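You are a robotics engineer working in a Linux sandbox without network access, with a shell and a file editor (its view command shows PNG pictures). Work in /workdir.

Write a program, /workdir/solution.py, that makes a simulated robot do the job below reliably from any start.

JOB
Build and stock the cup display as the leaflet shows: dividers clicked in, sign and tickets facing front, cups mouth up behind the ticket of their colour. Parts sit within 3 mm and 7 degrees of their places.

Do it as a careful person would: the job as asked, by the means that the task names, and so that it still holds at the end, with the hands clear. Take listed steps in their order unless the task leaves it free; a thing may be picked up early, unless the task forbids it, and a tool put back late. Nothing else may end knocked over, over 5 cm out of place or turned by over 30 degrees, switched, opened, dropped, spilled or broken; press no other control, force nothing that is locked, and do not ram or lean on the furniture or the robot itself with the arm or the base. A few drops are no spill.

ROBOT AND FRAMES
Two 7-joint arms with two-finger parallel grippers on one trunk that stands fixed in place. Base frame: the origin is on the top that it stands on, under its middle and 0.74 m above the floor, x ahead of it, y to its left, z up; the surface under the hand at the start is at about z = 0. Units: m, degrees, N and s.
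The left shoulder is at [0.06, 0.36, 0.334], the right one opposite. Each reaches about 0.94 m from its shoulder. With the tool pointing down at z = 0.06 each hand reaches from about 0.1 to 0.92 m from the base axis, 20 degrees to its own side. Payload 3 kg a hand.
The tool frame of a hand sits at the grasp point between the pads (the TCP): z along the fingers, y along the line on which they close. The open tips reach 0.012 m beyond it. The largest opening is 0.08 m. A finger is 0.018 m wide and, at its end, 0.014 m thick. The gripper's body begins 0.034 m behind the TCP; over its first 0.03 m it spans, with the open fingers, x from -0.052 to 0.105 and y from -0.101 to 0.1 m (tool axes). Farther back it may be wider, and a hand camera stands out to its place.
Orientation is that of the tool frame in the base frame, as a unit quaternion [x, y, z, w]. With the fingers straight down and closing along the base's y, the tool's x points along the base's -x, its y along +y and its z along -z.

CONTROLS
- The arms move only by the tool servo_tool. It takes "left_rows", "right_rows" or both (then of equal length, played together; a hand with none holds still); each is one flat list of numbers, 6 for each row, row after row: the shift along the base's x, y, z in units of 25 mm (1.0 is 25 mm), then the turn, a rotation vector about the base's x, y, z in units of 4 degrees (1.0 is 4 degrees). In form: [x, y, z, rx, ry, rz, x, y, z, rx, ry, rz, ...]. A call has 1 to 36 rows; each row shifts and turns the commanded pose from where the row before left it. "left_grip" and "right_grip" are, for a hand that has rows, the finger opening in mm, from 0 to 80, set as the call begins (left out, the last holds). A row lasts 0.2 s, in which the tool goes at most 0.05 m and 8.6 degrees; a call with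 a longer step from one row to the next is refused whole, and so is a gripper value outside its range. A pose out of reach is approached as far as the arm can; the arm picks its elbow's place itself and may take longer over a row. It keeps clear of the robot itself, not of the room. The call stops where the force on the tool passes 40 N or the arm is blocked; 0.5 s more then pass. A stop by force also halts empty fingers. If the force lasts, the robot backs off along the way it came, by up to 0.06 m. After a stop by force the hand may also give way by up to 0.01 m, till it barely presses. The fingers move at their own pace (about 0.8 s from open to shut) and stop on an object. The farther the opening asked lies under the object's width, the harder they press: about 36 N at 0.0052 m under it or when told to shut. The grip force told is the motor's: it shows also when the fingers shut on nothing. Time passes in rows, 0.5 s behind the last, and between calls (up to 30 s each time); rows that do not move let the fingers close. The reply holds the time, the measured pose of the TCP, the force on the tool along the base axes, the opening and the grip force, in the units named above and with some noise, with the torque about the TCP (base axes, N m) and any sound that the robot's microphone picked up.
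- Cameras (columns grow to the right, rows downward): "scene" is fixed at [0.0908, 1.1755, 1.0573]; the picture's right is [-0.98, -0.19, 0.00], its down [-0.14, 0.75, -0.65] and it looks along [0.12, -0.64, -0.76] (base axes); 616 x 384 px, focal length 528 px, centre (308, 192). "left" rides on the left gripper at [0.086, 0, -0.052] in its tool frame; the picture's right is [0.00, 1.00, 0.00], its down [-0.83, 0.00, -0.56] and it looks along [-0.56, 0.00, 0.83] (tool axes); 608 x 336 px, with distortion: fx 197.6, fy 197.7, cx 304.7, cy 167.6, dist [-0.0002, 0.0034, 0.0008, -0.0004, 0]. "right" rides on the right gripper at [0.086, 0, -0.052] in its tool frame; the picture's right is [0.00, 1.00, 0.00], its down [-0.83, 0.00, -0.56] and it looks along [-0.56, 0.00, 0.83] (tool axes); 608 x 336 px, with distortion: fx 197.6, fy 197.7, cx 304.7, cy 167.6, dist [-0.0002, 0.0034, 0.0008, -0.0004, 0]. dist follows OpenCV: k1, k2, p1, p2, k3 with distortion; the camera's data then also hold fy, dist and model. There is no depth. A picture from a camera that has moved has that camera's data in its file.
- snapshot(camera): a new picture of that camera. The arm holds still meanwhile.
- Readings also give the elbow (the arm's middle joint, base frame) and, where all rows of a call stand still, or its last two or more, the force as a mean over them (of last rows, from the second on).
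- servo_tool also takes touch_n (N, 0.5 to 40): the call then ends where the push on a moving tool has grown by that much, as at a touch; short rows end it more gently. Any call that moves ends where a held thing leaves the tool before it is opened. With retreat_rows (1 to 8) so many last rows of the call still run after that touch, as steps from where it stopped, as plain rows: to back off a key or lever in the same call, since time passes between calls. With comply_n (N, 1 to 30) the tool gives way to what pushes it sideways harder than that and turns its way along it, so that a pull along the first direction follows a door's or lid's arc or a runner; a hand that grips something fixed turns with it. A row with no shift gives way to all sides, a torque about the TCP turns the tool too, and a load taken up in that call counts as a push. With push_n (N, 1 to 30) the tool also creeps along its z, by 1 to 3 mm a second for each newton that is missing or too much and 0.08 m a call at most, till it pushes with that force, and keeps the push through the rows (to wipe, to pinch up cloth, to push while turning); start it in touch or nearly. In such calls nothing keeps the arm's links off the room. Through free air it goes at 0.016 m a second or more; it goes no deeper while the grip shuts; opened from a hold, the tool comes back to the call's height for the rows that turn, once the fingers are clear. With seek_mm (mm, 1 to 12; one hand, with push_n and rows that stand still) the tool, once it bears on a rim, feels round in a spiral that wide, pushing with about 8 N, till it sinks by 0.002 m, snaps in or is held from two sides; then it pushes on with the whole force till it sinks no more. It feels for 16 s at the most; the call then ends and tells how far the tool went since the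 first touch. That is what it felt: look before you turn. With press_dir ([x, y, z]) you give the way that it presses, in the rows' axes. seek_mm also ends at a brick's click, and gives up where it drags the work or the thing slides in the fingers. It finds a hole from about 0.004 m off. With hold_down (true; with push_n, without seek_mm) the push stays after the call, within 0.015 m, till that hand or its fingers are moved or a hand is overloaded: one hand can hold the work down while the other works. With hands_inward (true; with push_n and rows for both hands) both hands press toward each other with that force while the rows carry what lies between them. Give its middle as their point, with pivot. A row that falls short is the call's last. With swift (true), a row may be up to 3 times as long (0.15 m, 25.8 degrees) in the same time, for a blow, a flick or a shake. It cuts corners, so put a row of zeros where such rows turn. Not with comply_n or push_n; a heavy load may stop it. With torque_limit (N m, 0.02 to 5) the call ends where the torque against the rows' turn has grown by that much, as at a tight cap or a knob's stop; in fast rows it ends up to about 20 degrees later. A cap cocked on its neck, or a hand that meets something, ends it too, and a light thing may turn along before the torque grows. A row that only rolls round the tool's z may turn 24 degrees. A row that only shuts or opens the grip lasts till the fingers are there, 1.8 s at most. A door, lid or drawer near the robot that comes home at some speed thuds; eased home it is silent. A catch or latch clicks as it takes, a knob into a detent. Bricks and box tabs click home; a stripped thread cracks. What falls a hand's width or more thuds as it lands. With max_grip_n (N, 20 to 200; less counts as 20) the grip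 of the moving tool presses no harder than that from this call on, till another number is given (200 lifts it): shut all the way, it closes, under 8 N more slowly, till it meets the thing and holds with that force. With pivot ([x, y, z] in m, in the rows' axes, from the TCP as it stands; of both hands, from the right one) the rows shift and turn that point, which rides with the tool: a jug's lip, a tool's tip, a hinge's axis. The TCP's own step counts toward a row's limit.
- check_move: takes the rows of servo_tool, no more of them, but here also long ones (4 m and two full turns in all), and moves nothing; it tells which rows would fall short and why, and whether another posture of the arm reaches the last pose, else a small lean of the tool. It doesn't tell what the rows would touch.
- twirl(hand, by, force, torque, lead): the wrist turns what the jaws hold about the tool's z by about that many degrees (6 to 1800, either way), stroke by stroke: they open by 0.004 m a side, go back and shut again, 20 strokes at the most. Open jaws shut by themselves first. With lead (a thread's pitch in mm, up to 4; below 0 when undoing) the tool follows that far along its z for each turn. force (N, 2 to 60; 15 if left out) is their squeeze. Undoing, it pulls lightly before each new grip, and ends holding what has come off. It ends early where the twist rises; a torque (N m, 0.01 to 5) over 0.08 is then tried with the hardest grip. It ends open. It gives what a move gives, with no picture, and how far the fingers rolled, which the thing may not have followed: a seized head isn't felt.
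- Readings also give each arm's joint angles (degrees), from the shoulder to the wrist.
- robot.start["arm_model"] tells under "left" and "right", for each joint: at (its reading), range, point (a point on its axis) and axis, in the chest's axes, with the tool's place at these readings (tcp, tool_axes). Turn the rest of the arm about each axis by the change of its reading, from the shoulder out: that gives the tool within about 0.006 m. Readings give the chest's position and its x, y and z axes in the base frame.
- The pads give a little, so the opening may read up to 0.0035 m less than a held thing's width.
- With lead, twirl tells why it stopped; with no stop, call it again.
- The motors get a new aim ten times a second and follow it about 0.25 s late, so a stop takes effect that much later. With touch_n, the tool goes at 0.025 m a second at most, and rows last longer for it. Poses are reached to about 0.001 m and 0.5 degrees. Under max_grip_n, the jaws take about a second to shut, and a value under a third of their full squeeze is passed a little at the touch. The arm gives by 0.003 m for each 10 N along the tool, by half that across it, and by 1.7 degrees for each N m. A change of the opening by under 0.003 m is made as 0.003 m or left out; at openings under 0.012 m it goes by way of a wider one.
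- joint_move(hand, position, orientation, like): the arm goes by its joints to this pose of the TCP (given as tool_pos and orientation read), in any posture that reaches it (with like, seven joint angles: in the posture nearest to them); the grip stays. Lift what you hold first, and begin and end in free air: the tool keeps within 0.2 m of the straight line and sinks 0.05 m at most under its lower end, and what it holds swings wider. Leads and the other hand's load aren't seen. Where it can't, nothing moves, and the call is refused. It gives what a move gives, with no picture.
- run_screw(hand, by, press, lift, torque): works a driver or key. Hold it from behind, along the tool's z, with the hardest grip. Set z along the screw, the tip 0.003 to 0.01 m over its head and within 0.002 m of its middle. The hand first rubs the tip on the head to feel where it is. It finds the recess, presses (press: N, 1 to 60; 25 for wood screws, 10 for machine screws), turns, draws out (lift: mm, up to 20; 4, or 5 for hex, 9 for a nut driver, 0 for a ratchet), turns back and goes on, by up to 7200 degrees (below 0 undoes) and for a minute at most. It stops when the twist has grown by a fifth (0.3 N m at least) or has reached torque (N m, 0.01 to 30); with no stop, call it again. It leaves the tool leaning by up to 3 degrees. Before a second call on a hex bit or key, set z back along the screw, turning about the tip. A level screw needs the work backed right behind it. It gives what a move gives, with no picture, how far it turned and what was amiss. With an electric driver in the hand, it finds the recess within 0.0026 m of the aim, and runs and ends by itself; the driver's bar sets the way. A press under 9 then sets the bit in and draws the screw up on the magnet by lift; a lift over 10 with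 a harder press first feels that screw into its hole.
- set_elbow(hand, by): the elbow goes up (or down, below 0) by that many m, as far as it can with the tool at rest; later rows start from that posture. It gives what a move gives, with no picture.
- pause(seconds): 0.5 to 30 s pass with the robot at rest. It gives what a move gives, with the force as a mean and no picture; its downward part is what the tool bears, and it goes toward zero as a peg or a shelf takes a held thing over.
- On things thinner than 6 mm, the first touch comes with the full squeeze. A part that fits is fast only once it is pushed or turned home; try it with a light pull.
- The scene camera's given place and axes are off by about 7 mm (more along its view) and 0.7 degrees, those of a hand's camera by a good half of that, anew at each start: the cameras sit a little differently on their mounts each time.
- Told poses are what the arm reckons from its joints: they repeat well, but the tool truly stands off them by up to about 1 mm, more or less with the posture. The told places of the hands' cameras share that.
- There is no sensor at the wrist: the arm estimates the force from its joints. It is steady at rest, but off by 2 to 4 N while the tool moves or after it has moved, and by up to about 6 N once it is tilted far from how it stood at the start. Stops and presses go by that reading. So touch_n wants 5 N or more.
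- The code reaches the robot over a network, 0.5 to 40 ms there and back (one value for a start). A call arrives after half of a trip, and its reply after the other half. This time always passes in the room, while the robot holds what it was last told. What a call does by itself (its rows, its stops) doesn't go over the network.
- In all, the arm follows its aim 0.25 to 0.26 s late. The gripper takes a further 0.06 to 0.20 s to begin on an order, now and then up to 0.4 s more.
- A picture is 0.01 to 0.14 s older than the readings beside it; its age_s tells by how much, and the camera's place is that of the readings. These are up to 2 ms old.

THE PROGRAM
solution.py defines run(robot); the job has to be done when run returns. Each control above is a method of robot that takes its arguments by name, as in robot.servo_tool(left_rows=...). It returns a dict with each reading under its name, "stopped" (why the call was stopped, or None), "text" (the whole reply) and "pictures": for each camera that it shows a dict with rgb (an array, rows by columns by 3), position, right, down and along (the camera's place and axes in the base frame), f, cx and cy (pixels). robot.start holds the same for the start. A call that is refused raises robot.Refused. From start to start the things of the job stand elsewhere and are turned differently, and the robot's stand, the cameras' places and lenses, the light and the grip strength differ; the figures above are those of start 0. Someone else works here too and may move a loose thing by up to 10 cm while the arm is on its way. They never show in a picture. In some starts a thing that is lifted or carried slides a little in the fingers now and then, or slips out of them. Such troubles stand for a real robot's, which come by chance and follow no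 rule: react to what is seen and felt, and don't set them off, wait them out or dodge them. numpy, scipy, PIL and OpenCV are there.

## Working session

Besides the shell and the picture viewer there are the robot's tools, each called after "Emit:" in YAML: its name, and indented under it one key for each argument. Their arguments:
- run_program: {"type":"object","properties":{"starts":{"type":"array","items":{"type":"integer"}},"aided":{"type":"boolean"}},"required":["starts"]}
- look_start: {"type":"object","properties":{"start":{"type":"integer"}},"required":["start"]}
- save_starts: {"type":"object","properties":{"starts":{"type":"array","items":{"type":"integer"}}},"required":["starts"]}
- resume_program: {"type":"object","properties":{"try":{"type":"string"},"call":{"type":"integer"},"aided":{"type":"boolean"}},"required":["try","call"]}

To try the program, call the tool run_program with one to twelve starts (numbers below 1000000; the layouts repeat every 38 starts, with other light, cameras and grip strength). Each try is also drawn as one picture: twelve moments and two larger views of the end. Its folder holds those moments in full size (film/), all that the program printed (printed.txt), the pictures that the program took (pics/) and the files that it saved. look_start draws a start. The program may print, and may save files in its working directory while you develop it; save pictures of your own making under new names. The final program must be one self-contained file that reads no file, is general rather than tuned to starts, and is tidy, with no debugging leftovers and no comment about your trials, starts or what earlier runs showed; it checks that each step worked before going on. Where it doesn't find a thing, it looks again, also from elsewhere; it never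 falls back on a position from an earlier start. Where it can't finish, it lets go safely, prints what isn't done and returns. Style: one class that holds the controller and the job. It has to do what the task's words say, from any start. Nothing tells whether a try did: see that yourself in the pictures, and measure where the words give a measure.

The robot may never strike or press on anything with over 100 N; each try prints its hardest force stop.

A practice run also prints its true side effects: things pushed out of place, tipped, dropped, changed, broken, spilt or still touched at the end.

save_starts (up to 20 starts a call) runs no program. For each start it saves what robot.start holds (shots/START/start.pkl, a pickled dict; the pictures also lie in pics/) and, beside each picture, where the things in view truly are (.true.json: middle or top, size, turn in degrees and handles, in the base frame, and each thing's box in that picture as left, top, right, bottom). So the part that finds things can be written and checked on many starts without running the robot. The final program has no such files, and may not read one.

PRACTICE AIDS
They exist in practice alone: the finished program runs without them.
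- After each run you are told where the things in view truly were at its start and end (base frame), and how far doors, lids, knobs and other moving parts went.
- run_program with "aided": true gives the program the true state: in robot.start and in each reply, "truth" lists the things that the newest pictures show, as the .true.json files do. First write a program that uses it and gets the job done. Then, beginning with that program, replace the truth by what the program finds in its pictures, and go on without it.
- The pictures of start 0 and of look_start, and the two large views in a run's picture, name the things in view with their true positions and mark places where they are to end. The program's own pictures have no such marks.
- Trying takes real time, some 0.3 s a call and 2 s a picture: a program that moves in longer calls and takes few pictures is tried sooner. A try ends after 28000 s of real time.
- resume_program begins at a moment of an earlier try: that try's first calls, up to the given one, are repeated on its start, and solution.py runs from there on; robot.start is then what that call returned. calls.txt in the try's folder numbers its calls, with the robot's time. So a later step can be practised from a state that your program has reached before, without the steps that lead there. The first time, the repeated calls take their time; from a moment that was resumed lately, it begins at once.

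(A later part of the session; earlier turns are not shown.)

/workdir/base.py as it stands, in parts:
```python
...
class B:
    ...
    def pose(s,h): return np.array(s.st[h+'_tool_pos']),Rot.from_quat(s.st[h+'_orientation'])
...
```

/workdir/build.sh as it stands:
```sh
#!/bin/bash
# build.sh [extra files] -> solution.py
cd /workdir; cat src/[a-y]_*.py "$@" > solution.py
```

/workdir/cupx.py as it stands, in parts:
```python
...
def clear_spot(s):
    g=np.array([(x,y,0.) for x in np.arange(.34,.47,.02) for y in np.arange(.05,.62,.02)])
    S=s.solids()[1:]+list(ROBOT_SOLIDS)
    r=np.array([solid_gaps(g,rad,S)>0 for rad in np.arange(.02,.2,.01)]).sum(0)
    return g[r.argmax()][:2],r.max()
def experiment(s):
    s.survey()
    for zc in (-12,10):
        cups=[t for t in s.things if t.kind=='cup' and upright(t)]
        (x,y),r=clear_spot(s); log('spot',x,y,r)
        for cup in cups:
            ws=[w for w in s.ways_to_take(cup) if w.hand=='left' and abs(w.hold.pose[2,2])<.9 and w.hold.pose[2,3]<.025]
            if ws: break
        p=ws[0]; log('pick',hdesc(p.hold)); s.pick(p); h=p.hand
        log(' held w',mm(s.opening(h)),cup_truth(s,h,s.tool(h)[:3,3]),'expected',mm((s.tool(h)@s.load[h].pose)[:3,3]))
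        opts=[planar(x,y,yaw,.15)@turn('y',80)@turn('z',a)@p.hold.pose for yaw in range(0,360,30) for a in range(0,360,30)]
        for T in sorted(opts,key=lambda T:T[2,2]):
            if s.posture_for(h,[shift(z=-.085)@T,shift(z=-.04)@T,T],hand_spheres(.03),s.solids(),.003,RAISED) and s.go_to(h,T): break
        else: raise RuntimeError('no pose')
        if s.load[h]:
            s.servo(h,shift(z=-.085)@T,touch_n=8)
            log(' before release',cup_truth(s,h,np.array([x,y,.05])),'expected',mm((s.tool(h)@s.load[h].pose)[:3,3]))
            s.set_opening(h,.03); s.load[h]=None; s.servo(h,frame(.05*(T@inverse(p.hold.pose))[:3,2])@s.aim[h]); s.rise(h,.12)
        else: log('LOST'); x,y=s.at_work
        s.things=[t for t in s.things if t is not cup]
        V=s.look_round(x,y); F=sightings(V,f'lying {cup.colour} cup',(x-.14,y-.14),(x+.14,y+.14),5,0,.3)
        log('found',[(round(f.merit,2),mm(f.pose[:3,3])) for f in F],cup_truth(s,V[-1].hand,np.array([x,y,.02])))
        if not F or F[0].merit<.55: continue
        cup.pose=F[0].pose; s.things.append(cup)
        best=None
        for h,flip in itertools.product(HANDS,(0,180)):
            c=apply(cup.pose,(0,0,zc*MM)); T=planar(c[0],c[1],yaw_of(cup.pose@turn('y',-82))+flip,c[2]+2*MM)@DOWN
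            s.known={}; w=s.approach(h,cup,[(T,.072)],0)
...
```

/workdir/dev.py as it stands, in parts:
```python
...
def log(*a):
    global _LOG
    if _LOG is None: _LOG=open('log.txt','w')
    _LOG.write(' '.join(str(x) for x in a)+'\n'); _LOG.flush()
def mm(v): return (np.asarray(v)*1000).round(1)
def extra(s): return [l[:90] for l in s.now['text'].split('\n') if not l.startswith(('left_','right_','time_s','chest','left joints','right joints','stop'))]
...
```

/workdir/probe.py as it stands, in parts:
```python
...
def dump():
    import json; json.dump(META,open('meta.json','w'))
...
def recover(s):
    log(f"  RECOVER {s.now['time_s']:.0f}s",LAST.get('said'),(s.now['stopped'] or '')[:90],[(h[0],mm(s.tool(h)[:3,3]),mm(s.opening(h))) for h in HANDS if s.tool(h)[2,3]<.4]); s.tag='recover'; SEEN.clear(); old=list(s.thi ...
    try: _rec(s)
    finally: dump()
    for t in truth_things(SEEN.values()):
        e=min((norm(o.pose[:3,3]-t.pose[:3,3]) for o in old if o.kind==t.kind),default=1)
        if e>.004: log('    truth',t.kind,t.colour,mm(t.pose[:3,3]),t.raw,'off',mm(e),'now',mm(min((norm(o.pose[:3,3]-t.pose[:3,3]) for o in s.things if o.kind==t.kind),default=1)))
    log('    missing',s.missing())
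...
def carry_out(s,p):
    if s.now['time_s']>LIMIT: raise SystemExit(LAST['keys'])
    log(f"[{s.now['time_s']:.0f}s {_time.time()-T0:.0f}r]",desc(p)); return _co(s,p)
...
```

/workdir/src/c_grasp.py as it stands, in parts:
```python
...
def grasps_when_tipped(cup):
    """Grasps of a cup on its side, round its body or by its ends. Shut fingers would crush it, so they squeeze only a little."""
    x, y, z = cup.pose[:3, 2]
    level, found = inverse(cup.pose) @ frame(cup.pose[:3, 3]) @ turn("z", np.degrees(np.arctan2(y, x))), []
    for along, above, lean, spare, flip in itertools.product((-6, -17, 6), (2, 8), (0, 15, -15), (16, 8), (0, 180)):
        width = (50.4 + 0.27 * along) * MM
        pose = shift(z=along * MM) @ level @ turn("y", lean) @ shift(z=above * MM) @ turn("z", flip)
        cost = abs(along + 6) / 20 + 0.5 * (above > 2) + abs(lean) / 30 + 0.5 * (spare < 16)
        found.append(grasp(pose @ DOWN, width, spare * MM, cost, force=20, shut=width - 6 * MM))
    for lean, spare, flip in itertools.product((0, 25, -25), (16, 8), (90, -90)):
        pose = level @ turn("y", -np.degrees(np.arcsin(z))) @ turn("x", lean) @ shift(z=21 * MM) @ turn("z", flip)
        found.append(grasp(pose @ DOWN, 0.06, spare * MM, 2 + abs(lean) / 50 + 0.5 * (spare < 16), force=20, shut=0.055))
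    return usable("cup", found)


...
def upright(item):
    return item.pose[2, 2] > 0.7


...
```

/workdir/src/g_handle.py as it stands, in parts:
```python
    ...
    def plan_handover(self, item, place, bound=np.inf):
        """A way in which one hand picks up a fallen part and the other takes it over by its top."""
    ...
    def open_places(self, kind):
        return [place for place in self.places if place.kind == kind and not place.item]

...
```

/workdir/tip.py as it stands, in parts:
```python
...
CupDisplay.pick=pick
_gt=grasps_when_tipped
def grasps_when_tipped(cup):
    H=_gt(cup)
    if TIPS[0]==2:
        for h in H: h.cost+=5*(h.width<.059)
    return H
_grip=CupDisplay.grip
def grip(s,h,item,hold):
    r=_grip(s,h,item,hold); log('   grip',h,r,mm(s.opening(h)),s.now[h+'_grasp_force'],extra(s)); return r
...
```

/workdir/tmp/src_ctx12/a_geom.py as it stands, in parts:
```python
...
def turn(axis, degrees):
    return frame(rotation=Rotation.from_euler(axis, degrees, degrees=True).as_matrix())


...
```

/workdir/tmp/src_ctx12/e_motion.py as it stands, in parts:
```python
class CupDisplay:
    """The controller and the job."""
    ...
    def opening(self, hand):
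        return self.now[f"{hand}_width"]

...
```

Emit:
run_program:
  starts: [5,22]
  aided: true

```text
start 5: the program ran to its end; ended at 619 s after 431 calls; force stops 0; side effects: none; picture: runs/060_start5/film.png
truly, at the start (base frame, m): front stop middle [0.194, -0.091, 0.03], turned -94.0 degrees; red price ticket middle [0.142, -0.156, 0.023], turned -94.0 degrees; small red cup middle [0.35, -0.14, 0.03], turned -90.0 degrees; small red cup middle [0.441, -0.258, 0.03], turned -81.0 degrees; front stop middle [0.19, -0.159, 0.03], turned -94.0 degrees; yellow price ticket middle [0.138, -0.224, 0.023], turned -94.0 degrees; small yellow cup middle [0.345, -0.269, 0.03], turned -48.0 degrees; small yellow cup middle [0.457, -0.015, 0.03], turned 94.0 degrees; front stop middle [0.186, -0.227, 0.03], turned -94.0 degrees; green price ticket middle [0.146, -0.088, 0.023], turned -94.0 degrees; small green cup middle [0.35, -0.052, 0.03], turned -40.0 degrees; small green cup middle [0.524, -0.126, 0.03], turned -95.0 degrees; header sign middle [0.406, 0.435, 0.08], turned -91.0 degrees; lane divider middle [0.291, 0.3, 0.023], turned -79.0 degrees; lane divider middle [0.271, 0.359, 0.023], turned -98.0 degrees; lane divider middle [0.253, 0.406, 0.023], turned -82.0 degrees
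truly, at the end (base frame, m): front stop middle [0.194, -0.091, 0.03], turned -94.0 degrees; red price ticket middle [0.142, -0.156, 0.023], turned -94.0 degrees; small red cup middle [0.267, 0.2, 0.036], turned -90.0 degrees; small red cup middle [0.337, 0.2, 0.036], turned -111.0 degrees; front stop middle [0.19, -0.159, 0.03], turned -94.0 degrees; yellow price ticket middle [0.138, -0.224, 0.023], turned -94.0 degrees; small yellow cup middle [0.267, 0.13, 0.036], turned 72.0 degrees; small yellow cup middle [0.338, 0.13, 0.036], turned 169.0 degrees; front stop middle [0.186, -0.227, 0.03], turned -94.0 degrees; green price ticket middle [0.146, -0.088, 0.023], turned -94.0 degrees; small green cup middle [0.338, 0.06, 0.036], turned -103.0 degrees; small green cup middle [0.267, 0.06, 0.036], turned 114.0 degrees; header sign middle [0.406, 0.435, 0.08], turned -91.0 degrees; lane divider middle [0.291, 0.3, 0.023], turned -79.0 degrees; lane divider middle [0.271, 0.359, 0.023], turned -98.0 degrees; lane divider middle [0.253, 0.406, 0.023], turned -82.0 degrees

start 22: the program ran to its end; ended at 648 s after 438 calls; force stops 0; side effects: none; picture: runs/060_start22/film.png
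truly, at the start (base frame, m): front stop middle [0.168, 0.112, 0.03], turned -75.0 degrees; red price ticket middle [0.139, 0.034, 0.023], turned -75.0 degrees; small red cup middle [0.343, 0.056, 0.03], turned -93.0 degrees; small red cup middle [0.554, 0.093, 0.03], turned -172.0 degrees; front stop middle [0.185, 0.046, 0.03], turned -75.0 degrees; yellow price ticket middle [0.157, -0.032, 0.023], turned -75.0 degrees; small yellow cup middle [0.403, -0.027, 0.03], turned -8.0 degrees; small yellow cup middle [0.455, 0.171, 0.03], turned -89.0 degrees; front stop middle [0.203, -0.019, 0.03], turned -75.0 degrees; green price ticket middle [0.121, 0.099, 0.023], turned -75.0 degrees; small green cup middle [0.357, 0.145, 0.03], turned -41.0 degrees; small green cup middle [0.448, 0.057, 0.03], turned -4.0 degrees; header sign middle [0.438, 0.634, 0.08], turned -80.0 degrees; lane divider middle [0.284, 0.497, 0.023], turned -82.0 degrees; lane divider middle [0.287, 0.555, 0.023], turned -87.0 degrees; lane divider middle [0.198, 0.618, 0.023], turned -96.0 degrees
truly, at the end (base frame, m): front stop middle [0.168, 0.112, 0.03], turned -75.0 degrees; red price ticket middle [0.139, 0.034, 0.023], turned -75.0 degrees; small red cup middle [0.336, 0.401, 0.036], turned 132.0 degrees; small red cup middle [0.266, 0.4, 0.036], turned -22.0 degrees; front stop middle [0.185, 0.046, 0.03], turned -75.0 degrees; yellow price ticket middle [0.157, -0.032, 0.023], turned -75.0 degrees; small yellow cup middle [0.336, 0.33, 0.036], turned -133.0 degrees; small yellow cup middle [0.267, 0.33, 0.036], turned 91.0 degrees; front stop middle [0.203, -0.019, 0.03], turned -75.0 degrees; green price ticket middle [0.121, 0.099, 0.023], turned -75.0 degrees; small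 green cup middle [0.336, 0.261, 0.036], turned -76.0 degrees; small green cup middle [0.267, 0.26, 0.036], turned 113.0 degrees; header sign middle [0.438, 0.634, 0.08], turned -80.0 degrees; lane divider middle [0.284, 0.497, 0.023], turned -82.0 degrees; lane divider middle [0.287, 0.555, 0.023], turned -87.0 degrees; lane divider middle [0.198, 0.618, 0.023], turned -96.0 degrees
```

```bash
cd /workdir; for d in runs/060_start*; do echo == $d; grep -E "SLIP|grip|CRASH|BAD|truth|^end|^\[|SAY|^  ! |placed|close|seen" $d/log.txt | sed 's/  */ /g' | cut -c1-150; done
```

```text
== runs/060_start22
[94s 138r] cup red [342.5 55.3] r w3 lean8 at[-6,25,22] op13 to [266.7 399.8] side0 c0.9
 seen cup [0.6,-0.2,0.0] y0 t0 share 0.70
 grip right True 3.0 19.2 []
 SLIP tip
SAY Setback: a cup slipped out of the right hand.
 close cup 3 [323. 28.] [([323, 28, 30], 0, 0.81)]
 truth cup red [323. 28. 30.] (-18.0, 0) off 96.8 now 0.4
[207s 265r] cup red [553.9 92.5] r w3 lean8 at[-25,6,22] op13 to [266.7 399.8] side0 c0.9
 seen cup [-0.5,1.1,0.0] y0 t0 share 0.69
 grip right True 3.5 18.5 []
 placed cup [0.7,0.2,0.0] y0 t0 fit [-0.8 0.4 0. ] share 0.69 True 
[250s 319r] cup yellow [402.6 -27.1] r w3 lean8 at[-6,25,22] op13 to [266.6 329.8] side0 c0.5
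 seen cup [0.2,-0.4,0.0] y0 t0 share 0.66
 grip right True 3.5 19.1 []
 SLIP tip
SAY Setback: a cup slipped out of the right hand.
 close cup 3 [414. -23.] [([414, -23, 30], 0, 0.8)]
 truth cup yellow [414. -23. 30.] (77.0, 0) off 86.2 now 0.4
[329s 406r] cup yellow [454.8 170.8] r w3 lean8 at[-6,25,22] op13 to [266.6 329.8] side0 c0.6
 seen cup [0.5,-0.6,0.0] y0 t0 share 0.70
 grip right True 2.7 18.7 []
 placed cup [-0.4,-0.2,0.0] y0 t0 fit [-0.1 -0.4 0. ] share 0.68 True 
[367s 462r] cup green [356.8 144.4] r w3 lean8 at[-6,25,22] op13 to [266.6 259.8] side0 c0.3
 seen cup [0.2,-0.4,0.0] y0 t0 share 0.69
 grip right True 3.8 18.7 []
 SLIP tip
SAY Setback: a cup slipped out of the right hand.
 close cup 3 [308. 111.] [([308, 112, 24], 82, 0.69)]
 truth cup green [307. 110. 25.] (125.0, 82) off 83.4 now 2.2
[424s 546r] cup green [447.3 57.7] r w3 lean8 at[-6,25,22] op13 to [266.6 259.8] side0 c0.7
 seen cup [0.9,-1.1,0.0] y0 t0 share 0.70
 grip right True 3.2 18.9 []
 placed cup [-0.0,-0.5,0.0] y0 t0 fit [-0.4 0.8 0. ] share 0.68 True 
[462s 607r] cup red [322.9 28.2] r w3 lean8 at[-6,25,22] op13 to [336.7 399.7] side0 c0.7
 seen cup [0.2,-0.3,0.0] y0 t0 share 0.69
 grip right True 3.8 18.8 []
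 placed cup [1.2,-0.7,0.0] y0 t0 fit [-0.1 -0.8 0. ] share 0.77 True 
[495s 664r] cup yellow [413.7 -22.7] r w3 lean8 at[-6,25,22] op13 to [336.6 329.7] side0 c0.4
 seen cup [-0.0,-0.9,0.0] y0 t0 share 0.67
 grip right True 3.8 19.0 []
 placed cup [0.7,0.1,0.0] y0 t0 fit [-0.5 -0.6 0. ] share 0.76 True 
[528s 707r] cup green [307.5 112. ] r w49 lean82 at[-2,0,-5] op65 -> w3 lean17 at[18,18,22] op24 to [336.6 259.7] side0 c0.2
 seen cup [0.3,-0.2,0.0] y0 t83 share 0.73
 grip right True 42.9 2.9 []
 ! r [310.9 117. 29.5] e [0. 0. 0.] [0. 0. 0.] F [-2 0 -1] w 42.9 stopped in row 1 (right hand): the held thing left the tool; the commanded pose is n
 grip left True 4.1 18.4 []
 placed cup [2.1,-0.8,0.0] y0 t0 fit [ 0.9 -1.2 0. ] share 0.96 True 
REVIEW [] open 1 seen 5
[587s 778r] cup green [337. 257.4] r w3 lean8 at[-25,6,22] op13 to [336.6 259.7] side0 c0.8
 seen cup [1.2,1.2,0.0] y0 t0 share 0.75
 grip right True 3.8 18.7 []
 placed cup [1.3,0.6,0.0] y0 t0 fit [-0. 0.2 0. ] share 0.81 True 
REVIEW [] open 0 seen 6
REVIEW [] open 0 seen 6
SAY Not done: divider, divider, divider, divider, stop, stop, stop, red ticket, yellow ticket, green ticket, sign.
end 647.9 858 placed 6
== runs/060_start5
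[88s 133r] cup red [ 349.6 -139.4] r w3 lean8 at[25,-6,22] op13 to [267. 200.3] side0 c0.9
 seen cup [-0.1,-0.2,0.0] y0 t0 share 0.74
 grip right False 13.3 0.0 []
SAY Setback: the right hand missed a cup.
 truth cup red [ 431. -149. 30.] (-89.0, 0) off 81.4 now 0.6
[148s 189r] cup red [ 441.2 -258.1] r w3 lean8 at[-6,25,22] op13 to [267. 200.3] side0 c0.7
 seen cup [-0.1,-0.4,0.0] y0 t0 share 0.72
 grip right True 3.4 20.1 []
 SLIP tip
SAY Setback: a cup slipped out of the right hand.
 close cup 3 [ 436. -264.] [([436, -263, 30], 0, 0.94)]
 truth cup red [ 436. -263. 30.] (8.0, 0) off 91.1 now 0.3
[217s 277r] cup red [ 431. -149.6] r w3 lean8 at[18,-18,22] op13 to [267. 200.3] side0 c1.0
 seen cup [-0.5,-0.0,0.0] y0 t0 share 0.72
 grip right True 2.7 20.1 []
 placed cup [0.0,-0.3,0.0] y0 t0 fit [-0.1 -0. 0. ] share 0.80 True 
[252s 322r] cup yellow [456.7 -15. ] r w3 lean8 at[-6,25,22] op13 to [267. 130.3] side0 c0.3
 seen cup [-0.2,-0.2,0.0] y0 t0 share 0.77
 grip right True 3.0 20.1 []
 SLIP tip
SAY Setback: a cup slipped out of the right hand.
 close cup 3 [444. -15.] [([444, -15, 30], 0, 0.87)]
 truth cup yellow [445. -15. 30.] (-41.0, 0) off 101.7 now 0.7
[339s 419r] cup yellow [ 345.1 -269.5] r w3 lean8 at[25,6,22] op13 to [267. 130.3] side0 c0.9
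 seen cup [0.4,0.4,0.0] y0 t0 share 0.73
 grip right True 3.8 19.9 []
 placed cup [-0.2,0.2,0.0] y0 t0 fit [-0.6 -0.5 0. ] share 0.69 True 
[373s 466r] cup green [350.2 -51.7] l w3 lean8 at[-6,25,22] op13 to [267.1 60.3] side0 c0.9
 seen cup [0.2,-0.5,0.0] y0 t0 share 0.81
 grip left True 3.8 20.2 []
 SLIP tip
SAY Setback: a cup slipped out of the left hand.
 close cup 3 [358. -46.] [([358, -46, 30], 0, 0.91)]
 truth cup green [358. -46. 30.] (47.0, 0) off 91.8 now 0.5
[457s 589r] cup green [ 523.5 -126.5] l w3 lean8 at[-6,25,22] op13 to [267.1 60.3] side0 c0.9
 seen cup [0.8,-0.3,0.0] y0 t0 share 0.74
 grip left True 3.0 20.1 []
 placed cup [0.2,0.2,0.0] y0 t0 fit [ 0.3 -1.4 0. ] share 0.74 True 
[496s 650r] cup red [ 435.8 -262.9] l w3 lean8 at[-6,25,22] op13 to [337. 200.3] side0 c0.8
 seen cup [0.6,-0.4,0.0] y0 t0 share 0.74
 grip left True 3.4 20.5 []
 placed cup [0.3,0.2,0.0] y0 t0 fit [ 1.2 -0.2 0. ] share 0.86 True 
[530s 693r] cup yellow [444.4 -15.2] l w3 lean8 at[-6,25,22] op13 to [337. 130.3] side0 c0.6
 seen cup [0.9,-0.4,0.0] y0 t0 share 0.74
 grip left True 3.8 20.3 []
 placed cup [-0.7,0.8,0.0] y0 t0 fit [0.5 0.2 0. ] share 0.78 True 
[564s 731r] cup green [357.8 -45.6] l w3 lean8 at[-6,25,22] op13 to [337.1 60.3] side0 c0.5
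 seen cup [0.4,-0.9,0.0] y0 t0 share 0.81
 grip left True 3.8 18.1 []
 placed cup [-0.6,0.8,0.0] y0 t0 fit [ 0.2 -0.3 0. ] share 0.86 True 
REVIEW [] open 0 seen 6
REVIEW [] open 0 seen 6
SAY Not done: divider, divider, divider, divider, stop, stop, stop, red ticket, yellow ticket, green ticket, sign.
end 619.3 801 placed 6
```

```bash
cd /workdir; sed -n 1,14p runs/060_start5/log.txt | cut -c1-220; awk '$2>92 && $2<125' runs/060_start5/calls.txt | tr '\n' ';' | cut -c1-1500; grep -h -B3 -A3 "missed a" runs/04[89]*/log.txt runs/05[0-5]*/log.txt | grep RECOVER | cut -c1-200 | head -30
```

```text
SURVEY tray [302.  130.3] 0.05 missing [] maxerr 2.5 unmatched 1 fixtures 100 lying 0 88s 133r
[88s 133r] cup red [ 349.6 -139.4] r w3 lean8 at[25,-6,22] op13 to [267.  200.3] side0 c0.9
  seen cup [-0.1,-0.2,0.0] y0 t0 share 0.74
   grip right False 13.3 0.0 []
SAY Setback: the right hand missed a cup.
  RECOVER 135s Setback: the right hand missed a cup.  [('r', array([ 374.9, -146.8,  132.2]), np.float64(13.3))]
    truth cup red [ 431. -149.   30.] (-89.0, 0) off 81.4 now 0.6
    missing []
[148s 189r] cup red [ 441.2 -258.1] r w3 lean8 at[-6,25,22] op13 to [267.  200.3] side0 c0.7
  seen cup [-0.1,-0.4,0.0] y0 t0 share 0.72
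   grip right True 3.4 20.1 []
   SLIP tip
SAY Setback: a cup slipped out of the right hand.
  RECOVER 173s Setback: a cup slipped out of the right hand.  [('r', array([ 475.9, -265.5,  173.4]), np.float64(29.6))]
86 120.1 s joint_move;87 121.5 s servo_tool;88 123.6 s joint_move;89 124.3 s servo_tool;90 124.3 s snapshot;
  RECOVER 722s Setback: the right hand missed a ticket.  [('r', array([204.1, 406.3, 104.7]), np.float64(54.4))]
  RECOVER 640s Setback: the left hand missed a ticket.  [('l', array([ 224.1, -391.4,  117.4]), np.float64(55.4))]
  RECOVER 676s Setback: the right hand missed a cup.  [('r', array([343.6,  86.4, 133.1]), np.float64(15.0))]
  RECOVER 789s Setback: the left hand missed a cup.  [('l', array([ 451.3, -187.2,  131.9]), np.float64(15.1))]
  RECOVER 787s Setback: the left hand missed a cup.  [('l', array([540.8,  49.9, 132.1]), np.float64(14.9))]
  RECOVER 308s Setback: the right hand missed a divider.  [('r', array([262.7, 293.5,  83.2]), np.float64(53.7))]
  RECOVER 467s Setback: the left hand missed a divider.  [('l', array([378.6, 484.8,  83. ]), np.float64(60.2))]
  RECOVER 510s Setback: the left hand missed a divider.  [('l', array([387.1, 482.6,  83.7]), np.float64(60.3))]
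  RECOVER 343s Setback: the right hand missed a divider.  [('r', array([306.6, 378.9,  82.9]), np.float64(59.5))]
  RECOVER 342s Setback: the left hand missed a divider.  [('l', array([323.4, 483. ,  92. ]), np.float64(59.7))]
  RECOVER 437s Setback: the right hand missed a divider.  [('r', array([387.1, 290.6,  82.9]), np.float64(59.8))]
  RECOVER 478s Setback: the right hand missed a divider.  [('r', array([396.4, 283.3,  82.2]), np.float64(60.2))]
  RECOVER 547s Setback: the right hand missed a divider.  [('r', array([326.4, 272.3, 102.4]), np.float64(59.8))]
  RECOVER 656s Setback: the right hand missed a divider.  [('r', array([323.3, 273.1,  93.7]), np.float64(59.8))]
  RECOVER 762s Setback: the left hand missed a divider.  [('l', array([324.4, 276.2, 103.7]), np.float64(59.8))]
  RECOVER 866s Setback: the left hand missed a divider.  [('l', array([323.1, 277.6, 102.8]), np.float64(59.8))]
  RECOVER 972s Setback: the right hand missed a divider.  [('r', array([321.7, 278.3, 101.7]), np.float64(59.8))]
  RECOVER 699s Setback: the right hand missed a divider.  [('r', array([301.6, 112.4, 105.6]), np.float64(60.5))]
  RECOVER 751s Setback: the left hand missed a divider.  [('l', array([301.2, 112.5, 105.2]), np.float64(59.7))]
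  RECOVER 584s Setback: the left hand missed a divider.  [('l', array([321.5, 496.4,  92.4]), np.float64(60.1))]
  RECOVER 642s Setback: the right hand missed a divider.  [('r', array([200.7, 219.4,  96. ]), np.float64(59.8))]
  RECOVER 634s Setback: the left hand missed a cup.  [('l', array([ 443. , -132.5,  148. ]), np.float64(13.3))]
  RECOVER 726s Setback: the right hand missed a cup.  [('r', array([ 442.1, -132.7,  151.1]), np.float64(12.9))]
  RECOVER 824s Setback: the right hand missed a cup.  [('r', array([ 443.2, -132.6,  149.3]), np.float64(12.9))]
  RECOVER 916s Setback: the left hand missed a cup.  [('l', array([ 431.3, -139. ,  151.4]), np.float64(12.9))]
  RECOVER 1006s Setback: the right hand missed a cup.  [('r', array([ 431. , -139. ,  152.3]), np.float64(12.9))]
  RECOVER 1099s Setback: the right hand missed a cup.  [('r', array([ 431.1, -139.1,  148.1]), np.float64(14.0))]
  RECOVER 895s Setback: the left hand missed a cup.  [('l', array([ 435.6, -194.9,  147.3]), np.float64(14.0))]
```

```bash
cd /workdir; python - <<'E'
s=open('cupx.py').read()
a=s.index("        s.things=[t for t in s.things if t is not cup]"); b=s.index("    dump()\ndef run")
s=s[:a]+"""        s.things=[t for t in s.things if t is not cup]; s.lost=[cup]; s.at_work=np.array([x,y]); s.recover()
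        for it in [t for t in s.things if t.kind=='cup' and not upright(t)]:
            s.known={}; p=s.plan_handover(it,next(q for q in s.open_places('cup') if q.colour==it.colour))
            try: s.carry_out(p)
            except RuntimeError as e: log('FAILED',e); s.recover()
"""+s[b:]
s=s.replace("@turn('y',80)","@turn('y',88)").replace("if t.kind=='cup' and upright(t)]","if t.kind=='cup' and upright(t) and not t.place and t.pose[1,3]<.2]").replace("np.arange(.34,.47,.02)","np.arange(.34,.41,.02)")
s+='''
_gt=grasps_when_tipped
def grasps_when_tipped(cup): return [h for h in _gt(cup) if h.width>.059]
_grip=CupDisplay.grip
def grip(s,h,item,hold):
    r=_grip(s,h,item,hold); log('   grip',h,r,mm(s.opening(h)),s.now[h+'_grasp_force'],extra(s)); return r
CupDisplay.grip=grip
'''
open('cupy.py','w').write(s)
E
./build.sh dev.py probe.py cupy.py; python -c "import solution"
```

```text
(no output)
```

Emit:
run_program:
  starts: [52]
  aided: true

```text
start 52: the program ran to its end; ended at 338 s after 245 calls; force stops 0; side effects: none; picture: runs/061_start52/film.png
truly, at the start (base frame, m): front stop middle [0.192, -0.055, 0.03], turned -97.0 degrees; red price ticket middle [0.136, -0.117, 0.023], turned -97.0 degrees; small red cup middle [0.35, -0.14, 0.03], turned -90.0 degrees; small red cup middle [0.452, -0.254, 0.03], turned -106.0 degrees; front stop middle [0.184, -0.123, 0.03], turned -97.0 degrees; yellow price ticket middle [0.128, -0.184, 0.023], turned -97.0 degrees; small yellow cup middle [0.335, -0.25, 0.03], turned -92.0 degrees; small yellow cup middle [0.475, -0.035, 0.03], turned 148.0 degrees; front stop middle [0.176, -0.19, 0.03], turned -97.0 degrees; green price ticket middle [0.145, -0.049, 0.023],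 turned -97.0 degrees; small green cup middle [0.35, -0.052, 0.03], turned -40.0 degrees; small green cup middle [0.45, -0.157, 0.03], turned -68.0 degrees; header sign middle [0.512, 0.379, 0.08], turned -80.0 degrees; lane divider middle [0.277, 0.311, 0.023], turned -106.0 degrees; lane divider middle [0.317, 0.377, 0.023], turned -89.0 degrees; lane divider middle [0.31, 0.418, 0.023], turned -85.0 degrees
truly, at the end (base frame, m): front stop middle [0.192, -0.055, 0.03], turned -97.0 degrees; red price ticket middle [0.136, -0.117, 0.023], turned -97.0 degrees; small red cup middle [0.266, 0.2, 0.036], turned 104.0 degrees; small red cup middle [0.452, -0.254, 0.03], turned -106.0 degrees; front stop middle [0.184, -0.123, 0.03], turned -97.0 degrees; yellow price ticket middle [0.128, -0.184, 0.023], turned -97.0 degrees; small yellow cup middle [0.335, -0.25, 0.03], turned -92.0 degrees; small yellow cup middle [0.475, -0.035, 0.03], turned 148.0 degrees; front stop middle [0.176, -0.19, 0.03], turned -97.0 degrees; green price ticket middle [0.145, -0.049, 0.023], turned -97.0 degrees; small green cup middle [0.371, 0.62, 0.03], turned -106.0 degrees; small green cup middle [0.45, -0.157, 0.03], turned -68.0 degrees; header sign middle [0.512, 0.379, 0.08], turned -80.0 degrees; lane divider middle [0.277, 0.311, 0.023], turned -106.0 degrees; lane divider middle [0.317, 0.377, 0.023], turned -89.0 degrees; lane divider middle [0.31, 0.418, 0.023], turned -85.0 degrees
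```

```bash
cd /workdir; cut -c1-170 runs/061_start52/log.txt
```

```text
SURVEY tray [302. 130.] 0.00 missing [] maxerr 0.7 unmatched 1 fixtures 98 lying 0 86s 141r
spot 0.34 0.6100000000000001 13
pick w3 lean31 at[-6,25,22] op13
  seen cup [0.2,-0.4,0.0] y0 t0 share 0.92
   grip left True 4.3 22.5 []
 held w 4.3 ([348.0, -139.0, 109.0], (-94.0, 0)) expected [ 349.6 -139.4  109.8]
 before release ([340.0, 611.0, 63.0], (-61.0, 88)) expected [340.1 609.3  65.1]
  ! l [265.7 597.2  93.9] e [0. 0. 0.] [0. 0. 0.] F [1 0 0] w 30.2  ['left hand out of reach, approached as far as the arm can: row 1 (row 1: joint 4, 7 at its ']
  ! l [265.7 597.2  93.9] e [0. 0. 0.] [0. 0. 0.] F [1 0 0] w 30.2  ['left hand out of reach, approached as far as the arm can: row 1 (row 1: joint 4, 7 at its ']
  RECOVER 146s None  [('l', array([265.7, 597.2,  93.9]), np.float64(30.2))]
  ! l [267.1 597.9  98.7] e [0. 0. 0.] [0. 0. 0.] F [ 0 -1  1] w 30.2  ['left hand out of reach, approached as far as the arm can: row 2 (row 2: joint 1, 4, 7 at i']
  ! l [267.1 597.9  98.7] e [0. 0. 0.] [0. 0. 0.] F [ 0 -1  1] w 30.2  ['left hand out of reach, approached as far as the arm can: row 2 (row 2: joint 1, 4, 7 at i']
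  ! l [267.  597.9  99.5] e [0. 0. 0.] [0. 0. 0.] F [ 2 -2  1] w 30.2  ['left hand out of reach, approached as far as the arm can: row 1 (row 1: joint 1, 4, 7 at i']
  ! l [267.  597.9  99.5] e [0. 0. 0.] [0. 0. 0.] F [ 2 -2  1] w 30.2  ['left hand out of reach, approached as far as the arm can: row 1 (row 1: joint 1, 4, 7 at i']
      close cup 3 [323. 607.] [([323, 607, 24], 82, 0.83)]
    truth cup red [322. 607.  24.] (-76.0, 83) off 659.5 now 0.8
    missing []
[178s 247r] cup red [322.7 606.9] l w60 lean90 at[-21,0,0] op76 -> w3 lean17 at[18,18,22] op24 to [267. 200.] side0 c2.4
[178s 247r] cup red [322.7 606.9] l w60 lean90 at[-21,0,0] op76 -> w3 lean17 at[18,18,22] op24 to [267. 200.] side0 c2.4
  seen cup [0.4,-0.2,0.5] y0 t83 share 0.94
  ! l [325.  608.   45.7] e [0. 0. 0.] [0. 0. 0.] F [0 0 1] w 55.1 stopped in row 1 (left hand): the held thing left the tool; the commanded pose is now the measured one 
  ! l [325.  608.   45.7] e [0. 0. 0.] [0. 0. 0.] F [0 0 1] w 55.1 stopped in row 1 (left hand): the held thing left the tool; the commanded pose is now the measured one 
   grip left True 55.1 1.2 []
   grip right True 4.1 25.4 []
  ! r [260.4 225.4  57.8] e [0. 0. 0.] [0. 0. 0.] F [-1  3  3] w 4.1 stopped in row 20 (right hand): the force on the tool changed by as much as was asked; the commanded 
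    feel True left 2.7 [(0.1, 7)]
  placed cup [-0.4,0.9,0.0] y0 t0 fit [-0.6 -0.2  0. ] share 0.74 True 
spot 0.34 0.6100000000000001 13
pick w3 lean31 at[-6,25,22] op13
  seen cup [0.3,-0.4,0.0] y0 t0 share 0.87
   grip left True 4.3 25.5 []
 held w 4.3 ([348.0, -52.0, 110.0], (-44.0, 0)) expected [349.7 -51.7 109.9]
 before release ([340.0, 611.0, 64.0], (-59.0, 88)) expected [339.9 609.7  65.1]
  ! l [265.8 597.2  93.8] e [0. 0. 0.] [0. 0. 0.] F [ 0 -1  1] w 30.2  ['left hand out of reach, approached as far as the arm can: row 1 (row 1: joint 4, 7 at its ']
  ! l [265.8 597.2  93.8] e [0. 0. 0.] [0. 0. 0.] F [ 0 -1  1] w 30.2  ['left hand out of reach, approached as far as the arm can: row 1 (row 1: joint 4, 7 at its ']
  RECOVER 272s None  [('l', array([265.8, 597.2,  93.8]), np.float64(30.2))]
  ! l [267.  597.8  99.2] e [0. 0. 0.] [0. 0. 0.] F [ 2 -1  0] w 30.2  ['left hand out of reach, approached as far as the arm can: row 2 (row 2: joint 1, 4, 7 at i']
  ! l [267.  597.8  99.2] e [0. 0. 0.] [0. 0. 0.] F [ 2 -1  0] w 30.2  ['left hand out of reach, approached as far as the arm can: row 2 (row 2: joint 1, 4, 7 at i']
  ! l [267.  597.7  99.2] e [0. 0. 0.] [0. 0. 0.] F [ 2 -1  0] w 30.2  ['left hand out of reach, approached as far as the arm can: row 1 (row 1: joint 1, 4, 7 at i']
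  ! l [267.  597.7  99.2] e [0. 0. 0.] [0. 0. 0.] F [ 2 -1  0] w 30.2  ['left hand out of reach, approached as far as the arm can: row 1 (row 1: joint 1, 4, 7 at i']
      far cup 3 [350. -52.] [([450, -157, 30], 0, 0.94)]
      far cup 3 [340. 610.] [([371, 620, 30], 0, 0.94)]
      close cup 3 [371. 620.] [([371, 620, 30], 0, 0.92)]
    truth cup green [371. 620.  30.] (-106.0, 0) off 433.4 now 0.1
    missing []
```

```bash
cd /workdir; sed -i 's/force=20, shut=0.055))/force=20, shut=0.053))/' src/c_grasp.py
./build.sh dev.py probe.py; python -c "import solution"
```

```text
(no output)
```

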